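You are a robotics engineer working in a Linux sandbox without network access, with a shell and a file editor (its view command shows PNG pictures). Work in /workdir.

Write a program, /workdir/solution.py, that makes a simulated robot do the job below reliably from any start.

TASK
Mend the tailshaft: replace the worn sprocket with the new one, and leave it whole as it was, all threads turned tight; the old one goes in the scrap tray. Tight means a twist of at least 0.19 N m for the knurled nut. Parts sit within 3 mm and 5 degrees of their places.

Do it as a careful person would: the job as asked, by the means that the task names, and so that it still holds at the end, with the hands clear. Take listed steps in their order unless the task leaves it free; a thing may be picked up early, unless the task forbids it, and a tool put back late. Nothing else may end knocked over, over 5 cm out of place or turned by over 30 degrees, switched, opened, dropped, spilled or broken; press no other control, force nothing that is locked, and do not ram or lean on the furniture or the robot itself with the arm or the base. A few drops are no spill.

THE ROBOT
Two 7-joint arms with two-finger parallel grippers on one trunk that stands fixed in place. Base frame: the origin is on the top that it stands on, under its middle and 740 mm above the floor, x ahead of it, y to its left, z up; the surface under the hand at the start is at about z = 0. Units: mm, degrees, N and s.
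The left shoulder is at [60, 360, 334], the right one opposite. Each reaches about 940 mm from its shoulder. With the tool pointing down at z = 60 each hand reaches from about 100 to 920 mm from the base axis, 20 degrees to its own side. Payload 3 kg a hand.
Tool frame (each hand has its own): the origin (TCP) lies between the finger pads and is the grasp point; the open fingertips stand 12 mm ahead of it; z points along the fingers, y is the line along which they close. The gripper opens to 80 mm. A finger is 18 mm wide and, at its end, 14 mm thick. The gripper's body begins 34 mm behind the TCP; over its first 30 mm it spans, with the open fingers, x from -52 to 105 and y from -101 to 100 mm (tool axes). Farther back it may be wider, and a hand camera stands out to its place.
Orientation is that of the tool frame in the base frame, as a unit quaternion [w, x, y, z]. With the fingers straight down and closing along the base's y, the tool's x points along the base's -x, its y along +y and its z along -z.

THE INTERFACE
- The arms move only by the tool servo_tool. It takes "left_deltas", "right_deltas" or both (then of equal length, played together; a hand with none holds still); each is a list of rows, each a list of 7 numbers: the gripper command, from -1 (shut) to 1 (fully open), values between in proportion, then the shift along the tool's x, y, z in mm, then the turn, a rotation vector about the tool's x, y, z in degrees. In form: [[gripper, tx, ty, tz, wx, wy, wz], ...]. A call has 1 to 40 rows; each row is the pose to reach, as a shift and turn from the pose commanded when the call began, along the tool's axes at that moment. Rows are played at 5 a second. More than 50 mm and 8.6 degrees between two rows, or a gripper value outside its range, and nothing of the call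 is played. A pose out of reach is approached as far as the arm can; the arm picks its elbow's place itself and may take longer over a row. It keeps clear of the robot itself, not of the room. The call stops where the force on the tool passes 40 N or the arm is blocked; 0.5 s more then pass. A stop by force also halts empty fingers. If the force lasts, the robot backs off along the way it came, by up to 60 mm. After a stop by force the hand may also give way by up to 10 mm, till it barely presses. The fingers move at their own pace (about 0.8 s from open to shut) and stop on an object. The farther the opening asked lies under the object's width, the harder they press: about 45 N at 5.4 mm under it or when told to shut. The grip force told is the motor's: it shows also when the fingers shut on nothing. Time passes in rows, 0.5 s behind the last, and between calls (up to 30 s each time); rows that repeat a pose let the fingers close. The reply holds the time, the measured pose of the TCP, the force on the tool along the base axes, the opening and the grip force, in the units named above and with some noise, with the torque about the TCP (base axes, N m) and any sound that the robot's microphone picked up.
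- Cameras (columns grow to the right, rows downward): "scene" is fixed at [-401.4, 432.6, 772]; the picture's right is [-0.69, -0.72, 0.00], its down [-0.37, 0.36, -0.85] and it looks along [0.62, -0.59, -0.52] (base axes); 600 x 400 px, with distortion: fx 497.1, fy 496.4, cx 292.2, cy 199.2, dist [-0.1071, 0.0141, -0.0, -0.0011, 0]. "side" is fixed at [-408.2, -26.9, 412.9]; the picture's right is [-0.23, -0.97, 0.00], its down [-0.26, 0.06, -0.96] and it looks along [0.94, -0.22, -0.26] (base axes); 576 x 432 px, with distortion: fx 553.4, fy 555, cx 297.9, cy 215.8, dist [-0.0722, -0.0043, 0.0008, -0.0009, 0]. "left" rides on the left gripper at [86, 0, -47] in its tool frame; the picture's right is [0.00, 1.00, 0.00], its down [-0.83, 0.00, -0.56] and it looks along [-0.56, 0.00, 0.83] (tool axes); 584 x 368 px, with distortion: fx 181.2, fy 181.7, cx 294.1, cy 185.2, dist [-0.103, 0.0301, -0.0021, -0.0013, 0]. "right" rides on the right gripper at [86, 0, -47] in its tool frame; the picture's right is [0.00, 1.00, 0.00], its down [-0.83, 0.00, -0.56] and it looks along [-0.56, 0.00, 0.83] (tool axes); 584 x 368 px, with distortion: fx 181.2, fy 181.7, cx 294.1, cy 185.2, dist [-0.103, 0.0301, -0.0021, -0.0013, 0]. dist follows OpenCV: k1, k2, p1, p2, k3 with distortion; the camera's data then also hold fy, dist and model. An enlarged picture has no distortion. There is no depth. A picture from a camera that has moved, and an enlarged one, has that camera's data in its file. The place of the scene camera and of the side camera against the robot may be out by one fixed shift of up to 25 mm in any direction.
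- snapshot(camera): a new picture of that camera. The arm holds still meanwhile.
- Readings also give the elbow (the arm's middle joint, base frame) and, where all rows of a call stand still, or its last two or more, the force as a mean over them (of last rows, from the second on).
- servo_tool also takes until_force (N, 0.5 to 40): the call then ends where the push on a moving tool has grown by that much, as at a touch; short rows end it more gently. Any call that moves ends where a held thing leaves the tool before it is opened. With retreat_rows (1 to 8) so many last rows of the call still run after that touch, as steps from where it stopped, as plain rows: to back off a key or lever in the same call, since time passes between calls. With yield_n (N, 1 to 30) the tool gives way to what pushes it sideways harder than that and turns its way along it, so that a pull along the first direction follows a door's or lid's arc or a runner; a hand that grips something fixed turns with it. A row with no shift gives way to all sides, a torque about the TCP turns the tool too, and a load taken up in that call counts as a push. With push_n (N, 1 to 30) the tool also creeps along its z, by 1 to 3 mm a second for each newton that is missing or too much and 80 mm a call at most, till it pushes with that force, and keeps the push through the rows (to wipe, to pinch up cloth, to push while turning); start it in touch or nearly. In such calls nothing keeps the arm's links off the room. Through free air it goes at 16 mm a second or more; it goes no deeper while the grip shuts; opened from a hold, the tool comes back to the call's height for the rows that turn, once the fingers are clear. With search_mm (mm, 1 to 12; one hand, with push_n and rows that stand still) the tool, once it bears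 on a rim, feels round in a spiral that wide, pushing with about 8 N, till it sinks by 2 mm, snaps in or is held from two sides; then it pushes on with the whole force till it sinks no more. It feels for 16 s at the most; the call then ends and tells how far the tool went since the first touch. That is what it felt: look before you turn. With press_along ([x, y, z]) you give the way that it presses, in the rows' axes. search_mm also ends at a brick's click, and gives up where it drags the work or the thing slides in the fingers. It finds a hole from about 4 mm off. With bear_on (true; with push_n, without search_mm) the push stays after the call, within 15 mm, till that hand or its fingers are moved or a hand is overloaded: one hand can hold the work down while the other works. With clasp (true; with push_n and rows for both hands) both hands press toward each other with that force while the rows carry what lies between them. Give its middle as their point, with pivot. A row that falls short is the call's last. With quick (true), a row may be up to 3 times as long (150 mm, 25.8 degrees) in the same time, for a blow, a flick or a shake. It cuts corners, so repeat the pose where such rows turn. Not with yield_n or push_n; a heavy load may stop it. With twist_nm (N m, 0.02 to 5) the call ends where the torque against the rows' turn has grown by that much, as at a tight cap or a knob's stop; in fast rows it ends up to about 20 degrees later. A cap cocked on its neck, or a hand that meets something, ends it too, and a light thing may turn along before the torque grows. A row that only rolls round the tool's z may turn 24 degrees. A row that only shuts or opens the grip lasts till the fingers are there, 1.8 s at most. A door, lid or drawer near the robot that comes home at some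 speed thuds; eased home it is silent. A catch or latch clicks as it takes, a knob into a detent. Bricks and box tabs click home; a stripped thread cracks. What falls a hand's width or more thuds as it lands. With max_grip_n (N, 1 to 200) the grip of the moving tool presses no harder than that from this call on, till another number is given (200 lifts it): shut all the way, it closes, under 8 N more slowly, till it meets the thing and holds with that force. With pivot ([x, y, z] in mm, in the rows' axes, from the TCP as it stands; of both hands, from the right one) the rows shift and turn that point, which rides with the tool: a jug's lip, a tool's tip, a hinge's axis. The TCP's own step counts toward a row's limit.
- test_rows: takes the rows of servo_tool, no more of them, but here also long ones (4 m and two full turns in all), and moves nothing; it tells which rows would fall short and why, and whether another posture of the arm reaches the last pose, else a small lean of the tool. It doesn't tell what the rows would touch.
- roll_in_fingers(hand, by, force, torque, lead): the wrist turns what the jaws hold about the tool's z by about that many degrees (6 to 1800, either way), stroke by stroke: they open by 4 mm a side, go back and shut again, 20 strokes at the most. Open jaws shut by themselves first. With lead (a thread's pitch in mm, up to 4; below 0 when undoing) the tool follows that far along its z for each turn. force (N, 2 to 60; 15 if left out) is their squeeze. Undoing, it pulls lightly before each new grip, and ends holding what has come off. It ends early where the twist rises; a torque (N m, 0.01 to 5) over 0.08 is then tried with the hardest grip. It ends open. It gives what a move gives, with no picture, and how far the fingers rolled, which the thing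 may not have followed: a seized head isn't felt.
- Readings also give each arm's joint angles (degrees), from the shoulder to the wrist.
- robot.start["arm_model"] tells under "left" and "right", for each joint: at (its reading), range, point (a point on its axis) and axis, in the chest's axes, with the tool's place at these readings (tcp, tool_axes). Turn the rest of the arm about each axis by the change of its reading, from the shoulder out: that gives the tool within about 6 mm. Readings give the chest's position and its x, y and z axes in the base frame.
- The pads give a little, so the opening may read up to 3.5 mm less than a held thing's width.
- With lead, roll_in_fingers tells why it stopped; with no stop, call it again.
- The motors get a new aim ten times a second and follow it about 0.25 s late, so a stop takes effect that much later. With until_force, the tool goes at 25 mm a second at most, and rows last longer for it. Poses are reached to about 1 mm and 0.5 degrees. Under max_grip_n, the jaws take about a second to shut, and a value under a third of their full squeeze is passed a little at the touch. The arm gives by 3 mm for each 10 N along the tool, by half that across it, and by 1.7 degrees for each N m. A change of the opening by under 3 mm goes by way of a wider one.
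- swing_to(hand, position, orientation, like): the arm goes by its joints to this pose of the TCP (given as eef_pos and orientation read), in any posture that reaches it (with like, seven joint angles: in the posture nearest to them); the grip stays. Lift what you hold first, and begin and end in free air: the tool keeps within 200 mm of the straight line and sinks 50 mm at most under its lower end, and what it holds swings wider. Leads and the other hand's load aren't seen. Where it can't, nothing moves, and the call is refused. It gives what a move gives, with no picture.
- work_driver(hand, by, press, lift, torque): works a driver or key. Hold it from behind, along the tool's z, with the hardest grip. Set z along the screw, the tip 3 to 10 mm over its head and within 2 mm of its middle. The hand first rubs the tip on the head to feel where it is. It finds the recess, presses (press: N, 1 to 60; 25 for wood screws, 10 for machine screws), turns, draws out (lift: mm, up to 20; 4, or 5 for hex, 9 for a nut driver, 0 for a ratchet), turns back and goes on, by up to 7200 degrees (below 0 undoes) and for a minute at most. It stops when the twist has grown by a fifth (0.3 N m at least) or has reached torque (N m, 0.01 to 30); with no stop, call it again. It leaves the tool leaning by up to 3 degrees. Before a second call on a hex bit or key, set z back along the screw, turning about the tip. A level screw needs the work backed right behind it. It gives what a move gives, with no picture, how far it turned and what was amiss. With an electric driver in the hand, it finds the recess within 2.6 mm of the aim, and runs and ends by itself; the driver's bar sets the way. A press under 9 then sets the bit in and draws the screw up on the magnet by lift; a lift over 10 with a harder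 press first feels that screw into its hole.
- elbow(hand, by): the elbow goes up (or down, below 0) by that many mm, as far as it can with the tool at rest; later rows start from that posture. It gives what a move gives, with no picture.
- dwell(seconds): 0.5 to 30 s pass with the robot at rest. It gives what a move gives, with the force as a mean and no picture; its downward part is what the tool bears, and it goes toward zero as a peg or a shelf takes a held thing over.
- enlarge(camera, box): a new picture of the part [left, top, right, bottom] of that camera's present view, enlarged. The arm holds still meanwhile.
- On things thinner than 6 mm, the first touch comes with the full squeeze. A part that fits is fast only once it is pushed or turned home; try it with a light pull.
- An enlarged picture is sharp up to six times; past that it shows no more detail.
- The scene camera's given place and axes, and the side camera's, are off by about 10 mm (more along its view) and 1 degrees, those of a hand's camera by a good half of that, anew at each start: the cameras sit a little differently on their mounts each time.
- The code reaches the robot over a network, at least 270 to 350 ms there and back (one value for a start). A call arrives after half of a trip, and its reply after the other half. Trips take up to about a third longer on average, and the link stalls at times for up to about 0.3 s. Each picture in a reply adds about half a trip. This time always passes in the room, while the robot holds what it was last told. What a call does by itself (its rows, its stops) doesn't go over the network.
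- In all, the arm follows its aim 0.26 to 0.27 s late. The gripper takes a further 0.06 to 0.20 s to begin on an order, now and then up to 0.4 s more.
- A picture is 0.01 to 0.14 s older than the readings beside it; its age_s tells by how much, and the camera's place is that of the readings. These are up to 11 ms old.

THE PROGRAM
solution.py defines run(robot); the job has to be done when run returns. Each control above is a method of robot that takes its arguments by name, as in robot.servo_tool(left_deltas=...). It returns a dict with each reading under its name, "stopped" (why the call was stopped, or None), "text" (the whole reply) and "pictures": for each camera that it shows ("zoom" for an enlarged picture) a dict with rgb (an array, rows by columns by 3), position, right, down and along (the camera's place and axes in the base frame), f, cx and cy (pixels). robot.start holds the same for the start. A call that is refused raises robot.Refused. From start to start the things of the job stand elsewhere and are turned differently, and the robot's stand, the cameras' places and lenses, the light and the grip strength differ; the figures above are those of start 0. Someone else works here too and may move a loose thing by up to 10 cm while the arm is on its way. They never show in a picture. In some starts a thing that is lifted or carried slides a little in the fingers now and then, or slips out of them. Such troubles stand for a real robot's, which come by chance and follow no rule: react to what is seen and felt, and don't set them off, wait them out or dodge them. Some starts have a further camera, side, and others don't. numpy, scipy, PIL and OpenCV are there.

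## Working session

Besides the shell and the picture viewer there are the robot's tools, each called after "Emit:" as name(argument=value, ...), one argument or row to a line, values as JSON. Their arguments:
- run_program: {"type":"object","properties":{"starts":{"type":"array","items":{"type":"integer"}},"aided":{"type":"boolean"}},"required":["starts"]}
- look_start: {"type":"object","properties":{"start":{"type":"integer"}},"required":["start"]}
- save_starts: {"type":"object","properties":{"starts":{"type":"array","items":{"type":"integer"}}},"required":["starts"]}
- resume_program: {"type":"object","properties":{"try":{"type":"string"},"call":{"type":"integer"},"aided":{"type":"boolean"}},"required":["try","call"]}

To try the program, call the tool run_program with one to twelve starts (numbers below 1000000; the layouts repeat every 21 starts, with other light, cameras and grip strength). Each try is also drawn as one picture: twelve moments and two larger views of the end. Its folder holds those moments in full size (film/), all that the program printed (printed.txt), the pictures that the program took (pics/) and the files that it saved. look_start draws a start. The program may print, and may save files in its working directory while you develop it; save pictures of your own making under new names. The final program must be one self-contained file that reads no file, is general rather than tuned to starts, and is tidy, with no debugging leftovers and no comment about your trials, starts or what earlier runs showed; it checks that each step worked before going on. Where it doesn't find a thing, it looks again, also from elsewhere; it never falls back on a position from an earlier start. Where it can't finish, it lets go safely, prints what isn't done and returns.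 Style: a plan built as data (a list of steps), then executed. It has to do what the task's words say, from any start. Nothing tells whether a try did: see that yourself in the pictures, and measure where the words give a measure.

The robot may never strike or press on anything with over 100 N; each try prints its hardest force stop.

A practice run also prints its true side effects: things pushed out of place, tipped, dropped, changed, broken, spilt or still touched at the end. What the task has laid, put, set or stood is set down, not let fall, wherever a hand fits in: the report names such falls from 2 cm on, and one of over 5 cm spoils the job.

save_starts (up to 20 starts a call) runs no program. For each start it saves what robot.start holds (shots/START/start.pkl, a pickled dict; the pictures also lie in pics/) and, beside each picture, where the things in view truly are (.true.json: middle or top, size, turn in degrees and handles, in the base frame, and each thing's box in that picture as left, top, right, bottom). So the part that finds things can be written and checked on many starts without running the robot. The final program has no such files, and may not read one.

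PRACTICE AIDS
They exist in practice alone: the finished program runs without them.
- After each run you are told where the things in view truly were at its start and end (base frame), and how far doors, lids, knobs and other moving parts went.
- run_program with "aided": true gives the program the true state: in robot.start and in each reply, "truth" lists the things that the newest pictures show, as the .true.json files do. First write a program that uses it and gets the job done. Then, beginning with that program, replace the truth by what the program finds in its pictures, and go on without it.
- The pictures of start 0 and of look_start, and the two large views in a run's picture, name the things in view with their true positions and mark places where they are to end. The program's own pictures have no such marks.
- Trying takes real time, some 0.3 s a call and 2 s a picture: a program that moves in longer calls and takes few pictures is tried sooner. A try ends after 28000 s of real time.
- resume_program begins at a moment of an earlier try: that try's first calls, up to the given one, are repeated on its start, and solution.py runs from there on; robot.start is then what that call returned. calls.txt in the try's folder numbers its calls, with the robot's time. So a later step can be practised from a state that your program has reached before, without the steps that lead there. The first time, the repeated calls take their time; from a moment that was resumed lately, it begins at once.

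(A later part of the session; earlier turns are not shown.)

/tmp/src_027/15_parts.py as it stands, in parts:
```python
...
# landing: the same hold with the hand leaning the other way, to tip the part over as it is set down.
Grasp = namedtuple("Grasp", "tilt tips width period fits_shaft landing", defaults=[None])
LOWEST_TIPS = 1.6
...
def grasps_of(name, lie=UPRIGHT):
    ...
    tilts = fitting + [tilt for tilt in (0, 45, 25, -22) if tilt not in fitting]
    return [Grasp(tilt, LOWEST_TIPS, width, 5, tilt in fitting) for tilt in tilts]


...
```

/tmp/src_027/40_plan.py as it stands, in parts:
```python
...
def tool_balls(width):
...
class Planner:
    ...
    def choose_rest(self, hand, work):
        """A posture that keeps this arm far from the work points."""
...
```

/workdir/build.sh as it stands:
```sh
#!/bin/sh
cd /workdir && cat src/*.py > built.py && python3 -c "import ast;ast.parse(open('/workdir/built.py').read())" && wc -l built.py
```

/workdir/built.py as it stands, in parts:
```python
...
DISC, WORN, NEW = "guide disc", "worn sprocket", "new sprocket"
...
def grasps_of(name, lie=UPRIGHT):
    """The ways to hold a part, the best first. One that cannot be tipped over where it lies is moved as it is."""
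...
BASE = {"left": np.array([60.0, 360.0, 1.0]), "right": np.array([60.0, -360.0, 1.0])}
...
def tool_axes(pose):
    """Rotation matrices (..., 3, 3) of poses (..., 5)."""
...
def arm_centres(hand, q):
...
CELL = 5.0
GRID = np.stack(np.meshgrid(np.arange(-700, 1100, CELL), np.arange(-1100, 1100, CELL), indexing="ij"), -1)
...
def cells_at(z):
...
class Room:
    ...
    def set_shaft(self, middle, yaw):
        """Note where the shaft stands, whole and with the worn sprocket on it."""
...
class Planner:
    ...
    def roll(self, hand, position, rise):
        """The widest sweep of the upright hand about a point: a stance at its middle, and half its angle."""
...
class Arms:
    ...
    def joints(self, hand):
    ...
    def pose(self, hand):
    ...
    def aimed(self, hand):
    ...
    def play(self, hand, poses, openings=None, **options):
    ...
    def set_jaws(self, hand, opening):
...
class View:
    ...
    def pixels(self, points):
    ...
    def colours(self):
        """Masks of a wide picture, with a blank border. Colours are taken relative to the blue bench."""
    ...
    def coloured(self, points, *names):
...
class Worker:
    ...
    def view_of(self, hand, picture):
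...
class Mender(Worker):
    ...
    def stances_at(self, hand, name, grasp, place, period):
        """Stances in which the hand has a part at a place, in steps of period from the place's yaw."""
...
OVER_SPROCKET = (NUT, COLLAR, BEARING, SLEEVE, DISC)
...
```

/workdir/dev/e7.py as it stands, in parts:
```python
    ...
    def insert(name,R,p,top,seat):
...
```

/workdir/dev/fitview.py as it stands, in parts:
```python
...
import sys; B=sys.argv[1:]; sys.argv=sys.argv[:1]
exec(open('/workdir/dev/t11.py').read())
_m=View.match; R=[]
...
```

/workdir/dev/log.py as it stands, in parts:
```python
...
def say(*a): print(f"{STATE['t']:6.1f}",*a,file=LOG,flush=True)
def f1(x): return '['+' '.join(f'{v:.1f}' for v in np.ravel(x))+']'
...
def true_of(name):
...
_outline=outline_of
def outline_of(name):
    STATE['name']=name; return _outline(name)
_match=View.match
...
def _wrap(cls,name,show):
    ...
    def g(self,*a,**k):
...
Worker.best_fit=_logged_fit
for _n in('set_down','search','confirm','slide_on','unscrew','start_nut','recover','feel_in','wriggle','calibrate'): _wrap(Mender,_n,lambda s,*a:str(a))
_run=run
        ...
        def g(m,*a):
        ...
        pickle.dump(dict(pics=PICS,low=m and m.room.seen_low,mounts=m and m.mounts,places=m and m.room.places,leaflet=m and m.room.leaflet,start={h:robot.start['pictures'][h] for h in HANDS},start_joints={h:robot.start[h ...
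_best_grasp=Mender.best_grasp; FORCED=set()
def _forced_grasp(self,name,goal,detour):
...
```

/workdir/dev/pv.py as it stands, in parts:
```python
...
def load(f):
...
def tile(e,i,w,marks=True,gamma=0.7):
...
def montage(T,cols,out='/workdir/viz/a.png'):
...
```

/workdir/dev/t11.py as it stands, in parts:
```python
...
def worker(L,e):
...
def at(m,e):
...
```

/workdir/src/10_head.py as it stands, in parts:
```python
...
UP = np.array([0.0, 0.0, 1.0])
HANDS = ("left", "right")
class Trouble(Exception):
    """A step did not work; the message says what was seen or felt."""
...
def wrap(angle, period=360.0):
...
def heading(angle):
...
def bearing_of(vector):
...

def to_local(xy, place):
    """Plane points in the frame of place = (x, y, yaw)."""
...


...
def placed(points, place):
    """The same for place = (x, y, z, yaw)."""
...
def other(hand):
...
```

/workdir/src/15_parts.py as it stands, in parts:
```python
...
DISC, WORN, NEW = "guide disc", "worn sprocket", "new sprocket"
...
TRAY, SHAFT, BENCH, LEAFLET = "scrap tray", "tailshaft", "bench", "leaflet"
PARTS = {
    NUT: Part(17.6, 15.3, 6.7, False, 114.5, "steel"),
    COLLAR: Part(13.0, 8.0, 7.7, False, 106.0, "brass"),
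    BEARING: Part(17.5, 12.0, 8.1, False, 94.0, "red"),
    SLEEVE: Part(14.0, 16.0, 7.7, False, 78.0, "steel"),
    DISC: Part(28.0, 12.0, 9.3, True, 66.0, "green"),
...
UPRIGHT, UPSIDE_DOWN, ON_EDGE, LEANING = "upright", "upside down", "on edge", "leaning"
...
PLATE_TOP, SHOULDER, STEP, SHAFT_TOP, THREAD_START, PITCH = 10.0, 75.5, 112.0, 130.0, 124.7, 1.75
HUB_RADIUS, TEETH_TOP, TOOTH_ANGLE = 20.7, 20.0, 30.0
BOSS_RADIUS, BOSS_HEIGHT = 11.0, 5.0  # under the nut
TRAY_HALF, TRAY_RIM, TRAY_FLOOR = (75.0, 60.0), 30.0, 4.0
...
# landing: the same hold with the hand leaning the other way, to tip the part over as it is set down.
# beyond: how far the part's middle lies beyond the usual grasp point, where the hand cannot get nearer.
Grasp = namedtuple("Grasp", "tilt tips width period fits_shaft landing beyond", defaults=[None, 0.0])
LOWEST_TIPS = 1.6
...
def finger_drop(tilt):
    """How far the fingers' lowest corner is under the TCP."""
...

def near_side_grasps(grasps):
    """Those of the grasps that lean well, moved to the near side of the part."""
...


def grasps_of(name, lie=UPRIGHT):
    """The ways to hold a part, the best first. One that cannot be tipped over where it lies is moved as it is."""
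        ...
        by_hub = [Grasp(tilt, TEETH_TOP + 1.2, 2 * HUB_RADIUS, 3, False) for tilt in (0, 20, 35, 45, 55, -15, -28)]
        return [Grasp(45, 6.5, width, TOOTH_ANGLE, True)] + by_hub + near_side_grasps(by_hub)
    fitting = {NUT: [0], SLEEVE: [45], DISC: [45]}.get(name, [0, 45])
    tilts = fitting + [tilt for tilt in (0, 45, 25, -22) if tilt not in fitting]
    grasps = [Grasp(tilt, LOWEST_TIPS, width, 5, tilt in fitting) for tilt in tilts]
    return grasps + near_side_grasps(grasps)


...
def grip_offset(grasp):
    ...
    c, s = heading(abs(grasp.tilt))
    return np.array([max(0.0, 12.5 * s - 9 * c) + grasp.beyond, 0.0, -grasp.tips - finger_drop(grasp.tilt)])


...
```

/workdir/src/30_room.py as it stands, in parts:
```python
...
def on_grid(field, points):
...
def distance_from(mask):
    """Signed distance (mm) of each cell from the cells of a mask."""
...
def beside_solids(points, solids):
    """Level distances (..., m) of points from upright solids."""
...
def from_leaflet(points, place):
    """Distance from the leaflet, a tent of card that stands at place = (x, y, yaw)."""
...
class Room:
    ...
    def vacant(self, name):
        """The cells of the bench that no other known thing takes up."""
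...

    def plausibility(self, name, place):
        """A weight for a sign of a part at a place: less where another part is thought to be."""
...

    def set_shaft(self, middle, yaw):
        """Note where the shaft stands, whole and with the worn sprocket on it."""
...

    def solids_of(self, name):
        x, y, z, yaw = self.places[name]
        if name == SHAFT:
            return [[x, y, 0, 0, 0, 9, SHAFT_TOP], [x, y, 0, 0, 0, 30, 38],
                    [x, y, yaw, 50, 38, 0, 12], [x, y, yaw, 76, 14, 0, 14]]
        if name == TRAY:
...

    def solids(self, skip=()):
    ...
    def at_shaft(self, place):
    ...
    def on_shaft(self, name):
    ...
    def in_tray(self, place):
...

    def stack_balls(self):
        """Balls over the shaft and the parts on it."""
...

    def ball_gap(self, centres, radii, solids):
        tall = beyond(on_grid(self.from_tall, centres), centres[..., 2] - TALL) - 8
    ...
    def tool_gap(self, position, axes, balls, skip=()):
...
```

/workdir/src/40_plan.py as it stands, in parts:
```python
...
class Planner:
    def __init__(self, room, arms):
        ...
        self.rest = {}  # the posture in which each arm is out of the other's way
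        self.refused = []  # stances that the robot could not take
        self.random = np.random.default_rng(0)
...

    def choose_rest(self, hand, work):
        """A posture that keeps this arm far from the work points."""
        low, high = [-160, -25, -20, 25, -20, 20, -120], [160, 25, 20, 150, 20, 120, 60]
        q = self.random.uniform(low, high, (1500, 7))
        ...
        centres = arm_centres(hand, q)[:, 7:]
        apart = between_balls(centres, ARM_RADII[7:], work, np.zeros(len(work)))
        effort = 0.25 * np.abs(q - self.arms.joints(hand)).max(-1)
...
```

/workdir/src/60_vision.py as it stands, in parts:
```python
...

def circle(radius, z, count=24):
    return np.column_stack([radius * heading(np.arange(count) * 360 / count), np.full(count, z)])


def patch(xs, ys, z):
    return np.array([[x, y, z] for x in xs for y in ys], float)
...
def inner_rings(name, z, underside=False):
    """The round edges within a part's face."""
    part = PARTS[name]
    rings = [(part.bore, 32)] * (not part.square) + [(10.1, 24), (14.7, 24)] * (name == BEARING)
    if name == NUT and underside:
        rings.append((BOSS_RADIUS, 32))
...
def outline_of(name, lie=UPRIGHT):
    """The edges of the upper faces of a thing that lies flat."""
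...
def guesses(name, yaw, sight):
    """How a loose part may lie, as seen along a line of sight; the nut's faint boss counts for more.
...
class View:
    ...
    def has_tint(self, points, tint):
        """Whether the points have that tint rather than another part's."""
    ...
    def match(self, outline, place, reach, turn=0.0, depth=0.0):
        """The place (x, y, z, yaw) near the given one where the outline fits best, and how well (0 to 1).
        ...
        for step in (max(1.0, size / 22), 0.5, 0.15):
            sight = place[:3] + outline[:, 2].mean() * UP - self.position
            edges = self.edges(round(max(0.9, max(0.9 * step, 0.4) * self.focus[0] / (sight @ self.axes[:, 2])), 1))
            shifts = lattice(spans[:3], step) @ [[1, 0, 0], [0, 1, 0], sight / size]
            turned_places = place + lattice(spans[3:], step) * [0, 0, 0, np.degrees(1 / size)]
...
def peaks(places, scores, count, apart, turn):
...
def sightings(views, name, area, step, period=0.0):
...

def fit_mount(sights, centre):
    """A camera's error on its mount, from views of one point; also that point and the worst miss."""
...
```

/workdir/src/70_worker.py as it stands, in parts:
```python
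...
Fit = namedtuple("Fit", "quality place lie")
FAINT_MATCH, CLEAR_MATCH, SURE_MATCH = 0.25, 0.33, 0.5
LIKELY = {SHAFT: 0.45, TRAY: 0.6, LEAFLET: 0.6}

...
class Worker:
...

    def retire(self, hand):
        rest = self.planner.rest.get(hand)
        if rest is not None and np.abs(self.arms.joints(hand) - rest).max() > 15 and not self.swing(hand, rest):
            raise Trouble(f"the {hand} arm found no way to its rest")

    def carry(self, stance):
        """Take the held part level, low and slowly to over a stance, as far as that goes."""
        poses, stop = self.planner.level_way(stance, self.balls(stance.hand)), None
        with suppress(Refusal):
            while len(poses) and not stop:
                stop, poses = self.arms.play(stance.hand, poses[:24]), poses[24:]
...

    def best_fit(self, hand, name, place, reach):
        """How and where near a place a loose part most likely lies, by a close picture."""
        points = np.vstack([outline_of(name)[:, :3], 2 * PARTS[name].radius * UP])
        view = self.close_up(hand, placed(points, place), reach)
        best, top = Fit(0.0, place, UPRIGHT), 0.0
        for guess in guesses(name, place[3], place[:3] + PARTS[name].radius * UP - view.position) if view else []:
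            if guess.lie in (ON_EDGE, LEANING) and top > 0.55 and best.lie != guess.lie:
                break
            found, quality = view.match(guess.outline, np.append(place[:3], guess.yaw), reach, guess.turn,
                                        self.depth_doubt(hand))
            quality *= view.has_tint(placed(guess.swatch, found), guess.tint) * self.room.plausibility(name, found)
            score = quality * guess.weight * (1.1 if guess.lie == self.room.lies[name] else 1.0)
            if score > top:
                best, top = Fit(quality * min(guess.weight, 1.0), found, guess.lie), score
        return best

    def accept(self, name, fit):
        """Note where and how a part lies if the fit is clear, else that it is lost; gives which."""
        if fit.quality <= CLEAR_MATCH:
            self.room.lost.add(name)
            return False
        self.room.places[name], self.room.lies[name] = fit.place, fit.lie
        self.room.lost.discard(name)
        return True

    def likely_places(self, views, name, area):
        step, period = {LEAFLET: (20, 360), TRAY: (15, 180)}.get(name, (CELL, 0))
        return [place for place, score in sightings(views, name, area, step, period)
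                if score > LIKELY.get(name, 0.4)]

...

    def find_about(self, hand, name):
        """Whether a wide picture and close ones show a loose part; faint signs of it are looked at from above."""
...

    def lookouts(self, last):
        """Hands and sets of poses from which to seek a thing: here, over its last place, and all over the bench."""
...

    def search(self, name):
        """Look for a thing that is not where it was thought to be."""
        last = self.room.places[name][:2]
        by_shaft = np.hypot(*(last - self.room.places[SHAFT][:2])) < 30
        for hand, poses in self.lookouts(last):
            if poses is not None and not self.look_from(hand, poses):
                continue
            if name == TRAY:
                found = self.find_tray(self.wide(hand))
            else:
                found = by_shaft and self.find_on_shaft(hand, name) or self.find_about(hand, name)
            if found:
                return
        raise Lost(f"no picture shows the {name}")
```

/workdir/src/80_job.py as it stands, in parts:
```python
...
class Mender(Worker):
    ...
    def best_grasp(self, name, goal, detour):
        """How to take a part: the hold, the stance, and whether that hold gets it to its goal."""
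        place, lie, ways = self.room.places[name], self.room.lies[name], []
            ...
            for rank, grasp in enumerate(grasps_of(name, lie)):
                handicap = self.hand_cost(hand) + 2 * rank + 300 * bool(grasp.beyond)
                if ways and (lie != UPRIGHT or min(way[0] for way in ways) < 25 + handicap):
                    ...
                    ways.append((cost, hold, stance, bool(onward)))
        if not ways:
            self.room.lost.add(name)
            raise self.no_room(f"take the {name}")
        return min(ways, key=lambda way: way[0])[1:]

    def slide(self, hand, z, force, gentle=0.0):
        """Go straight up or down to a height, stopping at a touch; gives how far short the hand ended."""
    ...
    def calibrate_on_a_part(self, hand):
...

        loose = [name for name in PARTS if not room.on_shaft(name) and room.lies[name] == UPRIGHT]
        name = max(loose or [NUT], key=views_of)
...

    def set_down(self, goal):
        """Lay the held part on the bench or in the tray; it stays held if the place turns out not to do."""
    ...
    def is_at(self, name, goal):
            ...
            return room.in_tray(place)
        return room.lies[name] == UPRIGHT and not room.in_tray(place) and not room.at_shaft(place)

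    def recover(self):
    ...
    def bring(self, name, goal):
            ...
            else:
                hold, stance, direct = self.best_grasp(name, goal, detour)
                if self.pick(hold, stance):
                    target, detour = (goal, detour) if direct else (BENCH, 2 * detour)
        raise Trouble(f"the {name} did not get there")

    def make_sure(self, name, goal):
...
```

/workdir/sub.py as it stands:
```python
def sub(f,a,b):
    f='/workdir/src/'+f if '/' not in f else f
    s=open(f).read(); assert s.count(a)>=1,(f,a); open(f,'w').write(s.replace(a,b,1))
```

```bash
cd /workdir && pkill -f t14.py; cat > /tmp/e2.py <<'E'
import sys; sys.path.insert(0,'/workdir'); from sub import sub
def between(f,a,b,new):
    s=open('/workdir/src/'+f).read(); i=s.index(a); j=s.index(b,i); open('/workdir/src/'+f,'w').write(s[:i]+new+s[j:])
between('30_room.py','    def plausibility','    def set_shaft','''    def bare(self, name):
        """The vacant cells that have been seen bare, and the small gaps among them."""
        return self.vacant(name) & (distance_from(distance_from(self.seen_low) > 60) > 62)

    def loose_parts(self):
        return [name for name in PARTS if name in self.places and not self.on_shaft(name)]

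    def top_of(self, name):
        return self.places[name][2] + (2 * PARTS[name].radius if self.lies[name] == ON_EDGE else PARTS[name].height)

    def floor_at(self, name, place):
        """The height of what a part would rest on at a place: the bench, the tray, the shaft's foot or another part."""
        floors = [self.top_of(each) for each in self.loose_parts() if each != name and each not in self.lost
                  and np.hypot(*(place - self.places[each])[:2]) < 0.7 * PARTS[each].radius]
        on_plate = (np.abs(to_local(place, self.places[SHAFT][[0, 1, 3]])) < PLATE_HALF).all()
        return max(floors + [TRAY_FLOOR * self.in_tray(place), PLATE_TOP * on_plate])

    def perches(self, name):
        """Places near a part's last one where a wide picture would not tell it from what is under it."""
        spots = [*placed(circle(48, 0, 8), self.places[SHAFT])]
        spots += [self.places[each] for each in self.loose_parts() if each != name]
        return [np.array([*spot[:2], 0, 0]) for spot in spots if np.hypot(*(spot[:2] - self.places[name][:2])) < 130]

    def way_out(self, name):
        """The short, straight shift that gets a part farthest into the open."""
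        shifts = np.multiply.outer(np.arange(0, 51, 5.0), circle(1, 0))
        spots = self.places[name][:3] + shifts
        gap = beside_solids(spots, self.solids([name])).min(-1)
        if self.leaflet is not None:
            gap = np.minimum(gap, from_leaflet(spots, self.leaflet))
        unhindered = np.minimum.accumulate(gap) > min(gap[0, 0], PARTS[name].radius) - 2
        room = np.minimum.reduce([gap, on_grid(self.under_robot, spots) - 70, on_grid(self.from_tall, spots) - 70,
                                  -on_grid(self.off_bench, spots)])
        return shifts[unhindered][np.argmax(room[unhindered])]

''')
sub('30_room.py','''                    [x, y, yaw, 50, 38, 0, 12]''','''                    [x, y, yaw, *PLATE_HALF, 0, 12]''')
sub('30_room.py','''        part = PARTS[name]
        return [[x, y, 0, 0, 0, part.radius, z + (2 * part.radius if self.lies[name] == ON_EDGE else part.height)]]
''','''        return [[x, y, 0, 0, 0, PARTS[name].radius, self.top_of(name)]]
''')
sub('30_room.py','''        x, y, z, yaw = self.places[name]
        if name == SHAFT:''','''        x, y, _, yaw = self.places[name]
        if name == SHAFT:''')
between('30_room.py','    def stack_balls','    def ball_gap','''    def balls_without(self, name):
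        """Balls over the shaft and over all parts but one."""
        stem = [[*self.places[SHAFT][:2], z, 12] for z in np.arange(SHAFT_TOP, 30, -10)]
        return stem + [[*self.places[each][:3] + PARTS[each].height / 2 * UP, PARTS[each].radius + 3]
                       for each in PARTS if each != name and each in self.places]

''')
sub('15_parts.py','''HUB_RADIUS, TEETH_TOP''','''PLATE_HALF = (50.0, 38.0)  # of the shaft's foot
HUB_RADIUS, TEETH_TOP''')
# circle moves to the head
sub('60_vision.py','''def circle(radius, z, count=24):
    return np.column_stack([radius * heading(np.arange(count) * 360 / count), np.full(count, z)])


''','')
sub('10_head.py','''def to_local(''','''def circle(radius, z, count=24):
    return np.column_stack([radius * heading(np.arange(count) * 360 / count), np.full(count, z)])


def to_local(''')
sub('60_vision.py','''        sight = place[:3] + outline[:, 2].mean() * UP - self.position
        return place + np.append(sight, 0) * (level - place[2]) / sight[2], scores.max()
''','''        return self.at_level(outline, place, level), scores.max()

    def at_level(self, outline, place, level):
        """The place at that height at which an outline would show in the same direction."""
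        sight = place[:3] + outline[:, 2].mean() * UP - self.position
        return np.array([*place[:2] + sight[:2] * (level - place[2]) / sight[2], level, place[3]])
''')
between('70_worker.py','    def best_fit','    def likely_places','''    def best_fit(self, hand, name, place, reach):
        """How and where near a place a loose part most likely lies, by a close picture."""
        room, place = self.room, np.array([*place[:2], self.room.floor_at(name, place), place[3]])
        points = np.vstack([outline_of(name)[:, :3], 2 * PARTS[name].radius * UP])
        view = self.close_up(hand, placed(points, place), reach)
        best, top = Fit(0.0, place, UPRIGHT), 0.0
        for guess in guesses(name, place[3], place[:3] + PARTS[name].radius * UP - view.position) if view else []:
            if guess.lie in (ON_EDGE, LEANING) and top > 0.55 and best.lie != guess.lie:
                break
            found, quality = view.match(guess.outline, np.append(place[:3], guess.yaw), reach, guess.turn,
                                        self.depth_doubt(hand))
            score = quality * guess.weight * (1.1 if guess.lie == room.lies[name] else 1.0)
            if score > top and view.has_tint(placed(guess.swatch, found), guess.tint):
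                found = view.at_level(guess.outline, found, room.floor_at(name, found))
                best, top = Fit(quality * min(guess.weight, 1.0), found, guess.lie), score
        return best

    def accept(self, name, fit, least=CLEAR_MATCH):
        """Note where and how a part lies if the fit is good enough, else that it is lost; gives which."""
        if fit.quality <= least:
            self.room.lost.add(name)
            return False
        self.room.places[name], self.room.lies[name] = fit.place, fit.lie
        self.room.lost.discard(name)
        return True

''')
between('70_worker.py','    def find_about','    def lookouts','''    def bear_out(self, name, sign):
        """Whether looks from above confirm a sign of a part. On edge it shows faintly, so two looks must agree."""
        signs, azimuths = [sign], np.arange(0, 360, 30)
        for z in (110, 130, 200):
            poses = poses_at([sign.place[:2]], z, azimuths, 28)
            if not any(self.look_from(hand, poses) for hand in (self.hand, other(self.hand))):
                continue
            fit = self.best_fit(self.hand, name, sign.place, 18)
            agreed = any(each.lie == ON_EDGE and np.hypot(*(each.place - fit.place)[:2]) < 6
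                         and abs(wrap(each.place[3] - fit.place[3], 180)) < 12 for each in signs)
            if self.accept(name, fit, CLEAR_MATCH if fit.lie != ON_EDGE else FAINT_MATCH if agreed else SURE_MATCH):
                return True
            if fit.quality < FAINT_MATCH:
                break
            signs.append(fit)
            azimuths = azimuths[np.abs(wrap(azimuths - self.arms.pose(self.hand)[3])) > 40]
        return False

    def find_about(self, name, perches):
        """Whether a wide picture and close ones show a loose part, on the bare bench or on one of the perches."""
        room, view, signs = self.room, self.wide(self.hand), []
        view.screens = np.vstack([view.screens, room.balls_without(name)])
        self.find_tray(view)
        places = sorted(strays(view, name, room.bare(name)), key=lambda p: np.hypot(*(p - room.places[name])[:2]))
        for place in places + perches:
            signs.append(self.best_fit(self.hand, name, place, 16))
            if signs[-1].quality > SURE_MATCH:
                return self.accept(name, signs[-1])
        signs.sort(key=lambda sign: -sign.quality)
        return any(self.bear_out(name, sign) for sign in signs[:2] if sign.quality > FAINT_MATCH)

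''')
between('70_worker.py','    def search','        raise Lost','''    def search(self, name):
        """Look for a thing that is not where it was thought to be."""
        last = self.room.places[name][:2]
        by_shaft = np.hypot(*(last - self.room.places[SHAFT][:2])) < 30
        for count, (hand, poses) in enumerate(self.lookouts(last)):
            if poses is not None and not self.look_from(hand, poses):
                continue
            if name == TRAY:
                found = self.find_tray(self.wide(hand))
            else:
                perches = self.room.perches(name) if 1 <= count <= 3 else []
                found = by_shaft and self.find_on_shaft(hand, name) or self.find_about(name, perches)
            if found:
                return
''')
between('70_worker.py','    def retire','    def carry','''    def retire(self, hand):
        """Bring an arm to its rest, or to another one if there is no way there."""
        for _ in range(4):
            rest = self.planner.rest.get(hand)
            if rest is None or np.abs(self.arms.joints(hand) - rest).max() < 15 or self.swing(hand, rest):
                return
            self.planner.choose_rest(hand, arm_centres(hand, rest)[-5:])
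        raise Trouble(f"the {hand} arm found no way to its rest")

''')
sub('40_plan.py','''    def choose_rest(self, hand, work):
        """A posture that keeps this arm far from the work points."""
''','''    def choose_rest(self, hand, points):
        """A posture that keeps this arm far from these points, and from those named before."""
        shunned = self.shunned[hand] = np.vstack([self.shunned[hand], points])
''')
sub('40_plan.py','work, np.zeros(len(work)))','shunned, np.zeros(len(shunned)))')
sub('40_plan.py','''        self.refused = []''','''        self.shunned = {hand: np.zeros((0, 3)) for hand in HANDS}
        self.refused = []''')
sub('70_worker.py','FAINT_MATCH, CLEAR_MATCH, SURE_MATCH = 0.25, 0.33, 0.5','FAINT_MATCH, CLEAR_MATCH, SURE_MATCH = 0.23, 0.33, 0.5')
sub('70_worker.py','LIKELY = {SHAFT: 0.45, TRAY: 0.6, LEAFLET: 0.6}','LIKELY = {SHAFT: 0.45, NEW: 0.4, TRAY: 0.6, LEAFLET: 0.6}')
sub('70_worker.py','''        return [place for place, score in sightings(views, name, area, step, period)
                if score > LIKELY.get(name, 0.4)]''','''        return [place for place, score in sightings(views, name, area, step, period) if score > LIKELY[name]]''')
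# the job
sub('80_job.py','''        """How to take a part: the hold, the stance, and whether that hold gets it to its goal."""''','''        """How to take a part: the hold, the stance, and whether that hold gets it to its goal; or None."""''')
sub('80_job.py','''        if not ways:
            self.room.lost.add(name)
            raise self.no_room(f"take the {name}")
        return min(ways, key=lambda way: way[0])[1:]
''','''        return min(ways, key=lambda way: way[0])[1:] if ways else None

    def drag_stances(self, name, shift):
        """Stances in which the shut fingertips stand on a part and have room to go along a shift, the best first."""
        room, stances = self.room, []
        ahead = 0.45 * PARTS[name].radius * (room.lies[name] != ON_EDGE)
        spot = room.places[name][:2] + ahead * heading(bearing_of(shift))
        for tilt in (45, 30, 55, -22):
            poses = poses_at([spot], room.top_of(name) + finger_drop(tilt), range(0, 360, 10), tilt)
            way = poses[:, None, :3] + np.outer([0.33, 0.67, 1], shift)
            poses = poses[room.tool_gap(way, tool_axes(poses[:, None]), tool_balls(0), [name]).min(1) > 0]
            for hand in HANDS if len(poses) else []:
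                stances += self.planner.stances(hand, poses, 40, tool_balls(0), [name])[:1]
        return sorted(stances, key=lambda stance: stance.cost + self.hand_cost(stance.hand) + 30 * (stance.pose[4] < 0))
''')
sub('80_job.py','''    def set_down(self, goal):''','''    def drag(self, name):
        """Draw a part for which no grasp has room into the open, by a light press on its top."""
        room, arms = self.room, self.arms
        if not self.bear_out(name, Fit(0.0, room.places[name], room.lies[name])):
            raise Trouble(f"the {name} does not show clearly from above")
        if self.best_grasp(name, BENCH, 0):
            return
        room.lost.add(name)
        shift = room.way_out(name)
        for stance in self.drag_stances(name, shift)[:3] if shift.any() else []:
            arms.set_jaws(stance.hand, 0)
            if self.approach(stance):
                break
        else:
            raise self.no_room(f"take the {name}")
        hand, z = stance.hand, stance.pose[2]
        self.slide(hand, z - 6, 2, gentle=20)
        if -4 < arms.pose(hand)[2] - z < 15:
            line = arms.aimed(hand) + np.outer(np.linspace(0, 1, 16), [*shift, 0, 0])
            arms.play(hand, line, push_n=4, press_along=(-UP @ arms.aim[hand][1]).tolist())
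            room.places[name] = room.places[name] + [*shift, 0]
        self.slide(hand, z + stance.rise, 10)
        arms.set_jaws(hand, 50)

    def set_down(self, goal):''')
sub('80_job.py','''            else:
                hold, stance, direct = self.best_grasp(name, goal, detour)
                if self.pick(hold, stance):
                    target, detour = (goal, detour) if direct else (BENCH, 2 * detour)
''','''            else:
                hold, stance, direct = self.best_grasp(name, goal, detour) or (None, None, None)
                if hold is None:
                    self.drag(name)
                elif self.pick(hold, stance):
                    target, detour = (goal, detour) if direct else (BENCH, 2 * detour)
''')
sub('80_job.py','''        return room.lies[name] == UPRIGHT and not room.in_tray(place) and not room.at_shaft(place)
''','''        return room.lies[name] == UPRIGHT and place[2] == 0
''')
sub('80_job.py','''[name for name in PARTS if not room.on_shaft(name) and room.lies[name] == UPRIGHT]''','''[name for name in room.loose_parts() if room.lies[name] == UPRIGHT]''')
E
python3 /tmp/e2.py && ./build.sh; cat dev/t9.py; sed -n 1,30p dev/t4.py | cut -c1-220
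```

```text
2011 built.py
# offline: map of places from which a part cannot be taken
exec(open('/workdir/dev/t4.py').read().split("if __name__")[0].replace("exec(open('/workdir/dev/t3.py').read())","""exec(open('/workdir/dev/t3.py').read().replace("(f'data/r20_{s}.pkl',","(f'data/r22_{s}.pkl',f'data/r20_{s}.pkl',"))"""))
def can(m,name,p):
    m.room.places[name]=p
    for h in (m.main,other(m.main)):
        for g in grasps_of(name):
            if m.stances_at(h,name,g,p,max(g.period,10)): return True
    return False
ims=[]
for s in map(int,sys.argv[2:]):
  for name in (DISC,COLLAR):
    t=time.time(); m,T,L=mender2(s); room=m.room; S=room.places[SHAFT]; ex=[]; r=PARTS[name].radius
    if name==DISC: pass
    del room.places[name]
    free=beside_solids(GRID,room.solids([name])).min(-1)
    near=np.minimum.reduce([free,from_leaflet(np.dstack([GRID,0*GRID[...,0]]),room.leaflet) if room.leaflet is not None else free])
    for x in np.arange(-100,620,20.):
      for y in np.arange(-500,501,20.):
        p=np.array([x,y,0,0.]); d=on_grid(near,p[None,:3])[0]
        if d<r+1 or d>130 or np.hypot(*(p-S)[:2])>380 or on_grid(room.off_bench,p[None,:3])[0]>-20: continue
        p[2]=TRAY_FLOOR*room.in_tray(p)
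        ex.append((p,'',(0,160,0) if can(m,name,p) else (0,0,255)))
    del room.places[name]
    ims.append(draw(m,ex,k=.6)); print(s,name,len(ex),sum(e[2][2]>0 for e in ex),f'{time.time()-t:.0f}s',flush=True)
cv2.imwrite(sys.argv[1],np.hstack(ims))
# offline: the planning of the whole job, routes included
exec(open('/workdir/dev/t3.py').read())
def goto(m,st):
    h=st.hand; n=0
    for hh,q in ((other(h),m.planner.rest[other(h)]),(h,st.joints)):
        if np.abs(m.arms.joints(hh)-q).max()>1:
            r=next(m.planner.routes(hh,q,m.balls(hh)),None); n=max(n,len(r)) if r else 99
            m.arms.reply[hh+'_joint angles']=q
    return n
def bring(m,name,goal):
    out=''; detour=45
    for k in range(5):
        hold,st,direct=m.best_grasp(name,goal,detour); n=goto(m,st); del m.room.places[name]; m.hold=hold=hold._replace(grasp=hold.grasp.landing or hold.grasp)
        st2,place=m.delivery(hold,goal if direct else BENCH); n2=goto(m,st2); m.room.places[name]=place; m.hold=None; m.room.lies[name]=UPRIGHT
        out+=f"{hold.hand[0]}{'T' if hold.grasp.width>60 else hold.grasp.tilt}:{st.cost:.0f}/{st2.cost:.0f}"+(f'({n},{n2})' if max(n,n2)>2 else '')+('' if direct else '>')
        if direct: return out
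        detour*=2
    return out+'FAIL'
if __name__=='__main__':
  ims=[]
  for s in map(int,sys.argv[1:]):
    t=time.time(); m,T,L=mender2(s); out=[]
    try:
        for n in OVER_SPROCKET: out.append(bring(m,n,BENCH))
        out.append('| '+bring(m,WORN,TRAY)); ims.append(draw(m,k=.38))
        for n in (NEW,*reversed(OVER_SPROCKET)): out.append(bring(m,n,SHAFT))
    except Exception as e: out.append(repr(e))
    print(s,m.main[0],*out,f'{time.time()-t:.0f}s',flush=True)
  if os.environ.get('DRAW'): ims+=[0*ims[0]]*(-len(ims)%4); cv2.imwrite('viz/a.png',np.vstack([np.hstack(ims[i:i+4]) for i in range(0,len(ims),4)]))
```

```bash
cd /workdir && cat > dev/t15.py <<'E'
# offline: tight places: plain grasp (G), near-side grasp (N), drags (number), none (-)
import sys,glob,time,collections; B=sys.argv[1:]; sys.argv=sys.argv[:1]
exec(open('/workdir/dev/t11.py').read())
rng=np.random.default_rng(int(B[0])); tot=collections.defaultdict(collections.Counter)
def can(m,name,near):
    return any(m.stances_at(h,name,g,m.room.places[name],max(g.period,10)) for h in HANDS for g in grasps_of(name) if bool(getattr(g,'beyond',0))==near)
for f in B[1:]:
    L=load(f); m=worker(L,dict(L['pics'][0],joints={h:np.array(L['start_joints'][h]) for h in HANDS})); room=m.room; S=room.places[SHAFT].copy(); room.places={TRAY:room.places[TRAY]}; room.set_shaft(S[:2],S[3]); room.places[NEW]=room.places.pop(WORN)
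    for h in HANDS: m.planner.choose_rest(h,np.array([[*S[:2],200],[*S[:2],450],[*(S[:2]+BASE[other(h)][:2])/2,550],[*room.places[TRAY][:2],300]]))
    m.main=min(filter(None,[m.planner.roll(h,[*S[:2],128],30)[0] for h in HANDS]),key=lambda s:s.cost).hand; full=dict(room.places); out=[]
    for kind in ['tray','plate','byplate','robot','robot','leaflet']*2:
        name=rng.choice(OVER_SPROCKET+(NEW,)); r=PARTS[name].radius; room.places={k:v for k,v in full.items() if k not in PARTS or PARTS[k].seat<PARTS[name].seat}; room.leaflet_margin=3
        for _ in range(20000):
            p=np.array([rng.uniform(-60,600),rng.uniform(-500,500),0,0]); d=np.hypot(*(p-S)[:2]); sol=beside_solids(p[None,:3],room.solids()).min(); lf=from_leaflet(p[:3],room.leaflet) if room.leaflet is not None else 99
            if d>380 or on_grid(room.off_bench,p[None,:3])[0]>-20: continue
            fl=room.floor_at(name,p)
            if {'tray':fl==4 and sol>r,'plate':fl==10 and d>22+r,'byplate':d<130 and r<sol<r+8,'robot':r<on_grid(room.under_robot,p[None,:3])[0]<r+40 and sol>r,'leaflet':r<lf<r+20 and sol>r}[kind]: break
        else: continue
        p[2]=fl; room.places[name]=p; res='G' if can(m,name,False) else 'N' if can(m,name,True) else ''
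        if res!='G':
            for k in range(1,5):
                sh=room.way_out(name); st=m.drag_stances(name,sh) if sh.any() else []
                if not st: res+='-'; break
                q=room.places[name]+[*0.9*sh,0]; q[2]=room.floor_at(name,q); room.places[name]=q
                if can(m,name,False): res+=str(k); break
            else: res+='-'
        tot[kind][res]+=1
        if '-' in res: out.append(f'{kind} {name[-6:]} {p[:2].round()} {res} k{k}')
    print(f[-15:-4],S[:2].round(),out,flush=True)
for k,v in tot.items(): print(k,dict(v))
E
(timeout 560 python3 dev/t15.py 1 data/k/036_start{0,1,12,7,9,14}.pkl > /tmp/a.txt 2>&1 &) ; timeout 560 python3 dev/t15.py 2 data/k/036_start{2,5,11,13,16,19}.pkl; sleep 10; cat /tmp/a.txt
```

```text
/036_start2 [ 151. -131.] ['plate collar [ 107. -112.] - k1', 'byplate earing [ 83. -62.] - k1', 'plate sleeve [ 180. -156.] - k1', 'robot e disc [ 45. -67.] - k1']
/036_start5 [ 216. -100.] ['robot ed nut [  56. -238.] - k1']
036_start11 [223. 203.] ['plate collar [215. 158.] - k1', 'byplate ed nut [126. 248.] - k1', 'robot ed nut [166. 345.] - k1', 'robot collar [162. 307.] - k1', 'plate ed nut [170. 189.] - k1', 'byplate rocket [160. 265.] - k1', 'robot e disc [168. 382.] - k1']
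036_start13 [131.  10.] ['plate rocket [75. -4.] - k1', 'robot e disc [ 14. 111.] - k1', 'robot earing [-6. 76.] - k1', 'leaflet earing [ 73. 131.] - k1', 'plate ed nut [87.  7.] - k1', 'robot earing [  21. -238.] - k1', 'leaflet earing [ 8. 85.] - k1']
036_start16 [ 223. -202.] ['robot sleeve [33. 68.] - k1']
036_start19 [215. -51.] ['robot sleeve [ 76. 236.] - k1']
tray {'G': 7, '1': 5}
plate {'-': 6, '1': 3, 'G': 3}
byplate {'-': 3, '1': 2, 'G': 7}
robot {'1': 4, 'G': 7, 'N1': 2, '-': 10, '2': 1}
leaflet {'G': 10, '-': 2}
/036_start0 [ 221. -201.] ['robot e disc [ 146. -245.] - k1', 'robot collar [15. 66.] - k1']
/036_start1 [215.   1.] ['robot earing [-26. 223.] - k1', 'robot collar [-47.  69.] - k1', 'robot sleeve [  17. -231.] - k1']
036_start12 [164. -50.] ['robot earing [ 51. -54.] - k1', 'robot earing [ 93. 239.] - k1']
/036_start7 [215.  99.] ['plate collar [240.  70.] - k1', 'robot e disc [ 73. 229.] N- k1']
/036_start9 [132.  12.] ['plate collar [115.  46.] - k1', 'robot collar [-13. -69.] - k1', 'leaflet ed nut [ 64. 242.] - k1', 'plate collar [175.  24.] - k1', 'robot sleeve [166. 304.] - k1']
036_start14 [224. 201.] ['plate earing [263. 214.] - k1', 'robot collar [130. 228.] - k1', 'robot sleeve [154. 410.] - k1', 'robot ed nut [153. 430.] - k1']
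tray {'G': 9, '1': 3}
plate {'1': 6, 'G': 1, '-': 4, 'N1': 1}
byplate {'G': 9, '1': 2, 'N1': 1}
robot {'G': 7, '-': 12, 'N1': 3, 'N-': 1, '1': 1}
leaflet {'G': 10, '-': 1, 'N1': 1}
```

```bash
cd /workdir && cat > /tmp/e3.py <<'E'
import sys; sys.path.insert(0,'/workdir'); from sub import sub
def between(f,a,b,new):
    s=open('/workdir/src/'+f).read(); i=s.index(a); j=s.index(b,i); open('/workdir/src/'+f,'w').write(s[:i]+new+s[j:])
between('15_parts.py','def near_side_grasps','def grasps_of','')
sub('15_parts.py',''' + by_hub + near_side_grasps(by_hub)''',' + by_hub')
sub('15_parts.py','''    grasps = [Grasp(tilt, LOWEST_TIPS, width, 5, tilt in fitting) for tilt in tilts]
    return grasps + near_side_grasps(grasps)
''','''    return [Grasp(tilt, LOWEST_TIPS, width, 5, tilt in fitting) for tilt in tilts]
''')
sub('15_parts.py','''# beyond: how far the part's middle lies beyond the usual grasp point, where the hand cannot get nearer.
''','')
sub('15_parts.py','''fits_shaft landing beyond", defaults=[None, 0.0])''','''fits_shaft landing", defaults=[None])''')
sub('15_parts.py',''' + grasp.beyond, 0.0''',''', 0.0''')
sub('80_job.py',''' + 300 * bool(grasp.beyond)''','')
between('80_job.py','    def drag_stances','    def slide(','''    def drag_stances(self, name, shift):
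        """Stances in which the shut fingertips stand on a part and have room to go along a shift, the best first."""
        room, balls, stances = self.room, tool_balls(0), []
        for share in (0.0,) if room.lies[name] == ON_EDGE else (0.45, 0.85):
            spot = room.places[name][:2] + share * PARTS[name].radius * heading(bearing_of(shift))
            for tilt in (45, 30, 55, -22):
                poses = poses_at([spot], room.top_of(name) + finger_drop(tilt), range(0, 360, 10), tilt)
                way = poses[:, None, :3] + np.outer([0.33, 0.67, 1], shift)
                poses = poses[room.tool_gap(way, tool_axes(poses[:, None]), balls, [name]).min(1) > 0]
                for hand in HANDS if len(poses) else []:
                    handicap = self.hand_cost(hand) + 30 * (tilt < 0) + 50 * share
                    stances += [stance._replace(cost=stance.cost + handicap)
                                for stance in self.planner.stances(hand, poses, 40, balls, [name])[:1]]
        return sorted(stances, key=lambda stance: stance.cost)

''')
s=open('/workdir/dev/log.py').read()
s=s[:s.index('_best_grasp=Mender.best_grasp')]
s=s.replace("def outline_of(name):\n    STATE['name']=name; return _outline(name)","def outline_of(name,*a):\n    STATE['name']=name; return _outline(name,*a)")
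s=s.replace("'wriggle','calibrate')","'wriggle','calibrate','drag')")
s+='''_strays=strays
def strays(view,name,*a):
    r=_strays(view,name,*a); say('    sightings strays',name,[f1(p[:2]) for p in r],true_of(name)); return r
_wrap(Worker,'bear_out',lambda s,n,g:f'{n} {f1(g.place)} {g.lie} {g.quality:.2f}')
'''
open('/workdir/dev/log.py','w').write(s)
E
python3 /tmp/e3.py && ./build.sh
cat > dev/t16.py <<'E'
# offline: strays in logged wide pictures against the truth
import sys,glob,time,collections; B=sys.argv[1:]; sys.argv=sys.argv[:1]
exec(open('/workdir/dev/t11.py').read())
R=collections.Counter()
for f in B:
    L=load(f); m=None; known={}; out=[]
    for i,e in enumerate(L['pics']):
        for x in e['truth'] or []:
            if x['name'] in PARTS and 'centre' in x and not(x['name']==DISC and abs(x['centre'][2]-32)<1): known[x['name']]=x
        if e['pic']['f']>250 or e['t']<140 or i+1>=len(L['pics']): continue
        nx=[k['matches'][0][0] for k in L['pics'][i+1:i+2] if k['matches'] and k['t']<e['t']+3]
        if not nx or nx[0] not in known: continue
        n=nx[0]; m=m or worker(L,e); at(m,e); room=m.room
        for k,x in known.items(): room.places[k]=np.array([*x['centre'][:2],max(0,x['centre'][2]-PARTS[k].height/2),0])
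        v=m.view_of(e['hand'],e['pic']); v.screens=np.vstack([v.screens,room.balls_without(n)]); c=np.array(known[n]['centre'])
        if room.at_shaft(room.places[n]): continue
        P=strays(v,n,room.bare(n)); d=np.hypot(*(P[:,:2]-c[:2]).T); vis=v.coloured(c[None],'any')[0][0]
        R['junk']+=(d>25).sum(); R['pics']+=1
        if vis: R['hit' if (d<16).any() else 'near' if (d<30).any() else 'miss']+=1
        if vis and not (d<16).any(): out.append(f'{i}:{n[-4:]}{c.astype(int).tolist()}'+(f'~{d.min():.0f}' if len(d) and d.min()<30 else ''))
    print(f[-15:-4],out[:12],flush=True)
print(dict(R))
E
python3 dev/t16.py data/k/036_start*.pkl data/k/029_start44.pkl data/k/035_start106.pkl data/k/027_start3[4-9].pkl | cut -c1-420
```

```text
2005 built.py
/036_start0 ['37:eeve[125, -95, 13]', '72:disc[237, -153, 28]', '78:disc[237, -153, 28]', '85:disc[237, -153, 28]', '98:disc[237, -153, 28]', '119:disc[237, -153, 28]~28', '137:disc[237, -153, 28]', '144:disc[237, -153, 28]', '149:disc[237, -153, 28]', '155:disc[237, -153, 28]', '161:disc[237, -153, 28]', '176:disc[237, -153, 28]']
/036_start1 ['36:eeve[261, -63, 13]', '42:eeve[261, -63, 13]']
036_start11 []
036_start12 ['74: nut[430, -109, 18]~17', '81: nut[430, -109, 18]~19', '110: nut[430, -109, 18]', '123: nut[430, -109, 18]', '129: nut[430, -109, 18]~17']
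036_start13 []
036_start14 ['49: nut[259, 242, 16]', '55: nut[259, 242, 16]', '61: nut[259, 242, 16]', '67: nut[259, 242, 16]', '80: nut[259, 242, 16]', '92: nut[259, 242, 16]', '98: nut[259, 242, 16]', '104: nut[259, 242, 16]', '114: nut[259, 242, 16]', '116: nut[259, 242, 16]', '122: nut[259, 242, 16]', '128: nut[259, 242, 16]']
036_start16 []
036_start19 []
/036_start2 []
/036_start5 []
/036_start7 ['40:ring[239, 141, 25]', '46:ring[239, 141, 25]', '52:ring[239, 141, 25]', '57:ring[239, 141, 25]', '69:ring[239, 141, 25]', '74:ring[239, 141, 25]', '94:ring[239, 141, 25]', '98:ring[239, 141, 25]', '104:ring[239, 141, 25]', '110:ring[239, 141, 25]', '122:ring[239, 141, 25]', '128:ring[239, 141, 25]']
/036_start9 ['11: nut[151, 51, 16]', '25: nut[151, 51, 16]', '38: nut[151, 51, 16]', '46: nut[151, 51, 16]', '64: nut[151, 51, 16]', '80: nut[151, 51, 16]', '95: nut[151, 51, 16]', '108: nut[151, 51, 16]', '120: nut[151, 51, 16]']
029_start44 []
35_start106 ['11: nut[160, 336, 18]', '17: nut[160, 336, 18]~20', '37: nut[160, 336, 17]', '44: nut[161, 337, 17]', '95: nut[161, 337, 17]', '116: nut[161, 337, 17]~21']
027_start34 []
027_start35 []
027_start36 []
027_start37 []
027_start38 []
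027_start39 []
{'junk': np.int64(1289), 'pics': 301, 'hit': 153, 'miss': 74, 'near': 9}
```

```bash
cd /workdir && cat > dev/t17.py <<'E'
# usage: t17.py (pkl NAME pic)... : strays drawn
import sys; B=sys.argv[1:]; sys.argv=sys.argv[:1]
exec(open('/workdir/dev/t11.py').read())
T=[]
for k in range(0,len(B),3):
    L=load(f'data/k/{B[k]}.pkl'); n=globals()[B[k+1]]; i=int(B[k+2]); e=L['pics'][i]; m=worker(L,e); room=m.room
    for ee in L['pics'][:i+1]:
        for x in ee['truth'] or []:
            if x['name'] in PARTS and 'centre' in x and not(x['name']==DISC and abs(x['centre'][2]-32)<1): room.places[x['name']]=np.array([*x['centre'][:2],max(0,x['centre'][2]-PARTS[x['name']].height/2),0])
    v=m.view_of(e['hand'],e['pic']); v.screens=np.vstack([v.screens,room.balls_without(n)]); im=tile(e,i,584,False); im[~v.colours['any'][1:-1,1:-1]]//=2
    C=cells_at(0.6*PARTS[n].height); odd=v.coloured(C,'thing')[0]&room.bare(n)
    for u in v.pixels(C[odd]): cv2.circle(im,tuple(u.round().astype(int).tolist()),0,(255,0,255),-1)
    for p in strays(v,n,room.bare(n)): cv2.circle(im,tuple(v.pixels(p[None,:3])[0].round().astype(int).tolist()),10,(0,255,0))
    T.append(im)
montage(T,3)
E
python3 dev/t17.py 036_start0 SLEEVE 37 036_start1 SLEEVE 36 036_start1 SLEEVE 42 036_start12 NUT 110 036_start12 NUT 44 035_start106 NUT 37
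```

```text
(no output)
```

View /workdir/viz/a.png

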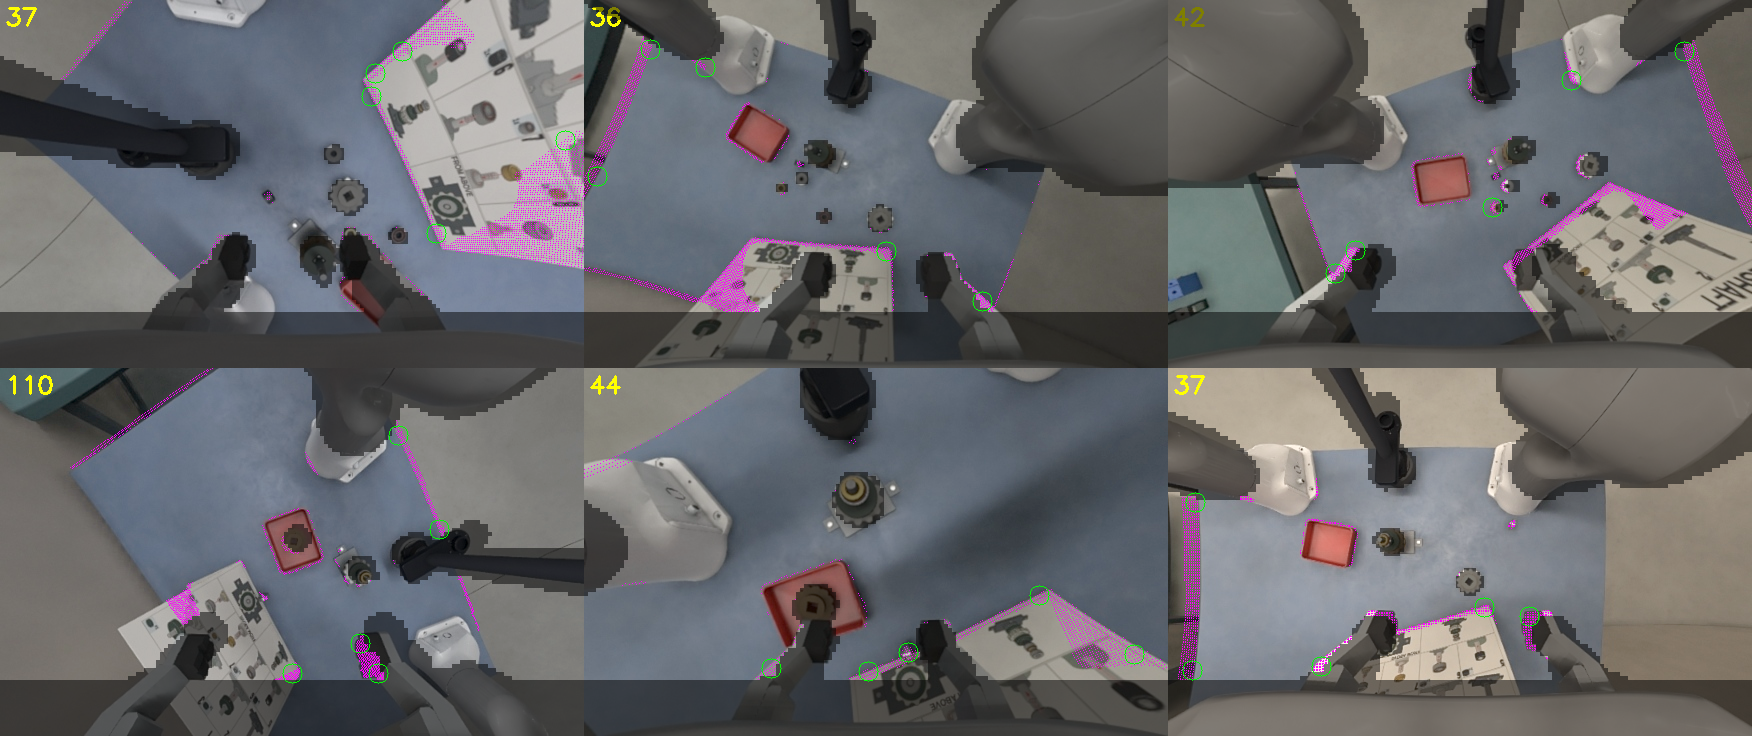

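```bash
cd /workdir && cat > /tmp/e4.py <<'E'
import sys; sys.path.insert(0,'/workdir'); from sub import sub
def between(f,a,b,new):
    s=open('/workdir/src/'+f).read(); i=s.index(a); j=s.index(b,i); open('/workdir/src/'+f,'w').write(s[:i]+new+s[j:])
between('60_vision.py','def strays','def fit_mount','''def strays(view, name, area):
    """The places (x, y, z, yaw) in an area at which a wide view shows something of a part's size."""
    part, size = PARTS[name], PARTS[name].radius + 15
    ground, thing = view.coloured(cells_at(0.6 * part.height), "ground", "thing")
    bulky = distance_from(distance_from(~ndimage.binary_opening(ground)) < -size) < size + 3
    share = ndimage.gaussian_filter(1.0 * (thing & area & ~bulky), 0.6 * part.radius / CELL)
    places = np.pad(GRID[share > 0.3], ((0, 0), (0, 2)))
    return places[peaks(places[:, :3], share[share > 0.3], 6, size + 5, 180)]


''')
E
python3 /tmp/e4.py; ./build.sh; sed -i 's/room.bare(n)/room.vacant(n)/g' dev/t16.py dev/t17.py; sed -i '/C=cells_at/d;/C\[odd\]/d' dev/t17.py; python3 dev/t16.py data/k/036_start*.pkl data/k/029_start44.pkl data/k/035_start106.pkl data/k/027_start3[4-9].pkl | grep -v "\[\]$" | grep -v "start14\|start7\|start9" | cut -c1-220;  python3 dev/t17.py 036_start0 SLEEVE 37 036_start1 SLEEVE 36 036_start1 SLEEVE 42 036_start12 NUT 110 036_start12 NUT 44 035_start106 NUT 37
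```

```text
2005 built.py
/036_start0 ['85:disc[237, -153, 28]', '119:disc[237, -153, 28]', '144:disc[237, -153, 28]', '149:disc[237, -153, 28]', '155:disc[237, -153, 28]', '170:disc[237, -153, 28]', '211:disc[237, -153, 28]', '220:disc[237, -153
/036_start1 ['61:disc[282, -114, 6]', '66:eeve[228, -119, 8]']
036_start12 ['38: nut[430, -109, 18]', '44: nut[430, -109, 18]', '50: nut[430, -109, 18]', '56: nut[430, -109, 18]', '62: nut[430, -109, 18]', '67: nut[430, -109, 18]', '74: nut[430, -109, 18]', '81: nut[430, -109, 18]',
/036_start5 ['31:cket[259, 60, 14]']
029_start44 ['46: nut[291, -59, 12]', '48: nut[291, -59, 12]', '50: nut[291, -59, 12]', '53: nut[291, -59, 12]~17', '55: nut[291, -59, 12]~17', '59: nut[291, -59, 12]~17', '61: nut[291, -59, 12]~17', '63: nut[291, -59, 1
35_start106 ['11: nut[160, 336, 18]~25', '17: nut[160, 336, 18]~20', '44: nut[161, 337, 17]~19']
027_start38 ['15:eeve[205, -51, 8]']
{'junk': np.int64(178), 'pics': 301, 'hit': 147, 'miss': 81, 'near': 8}
```

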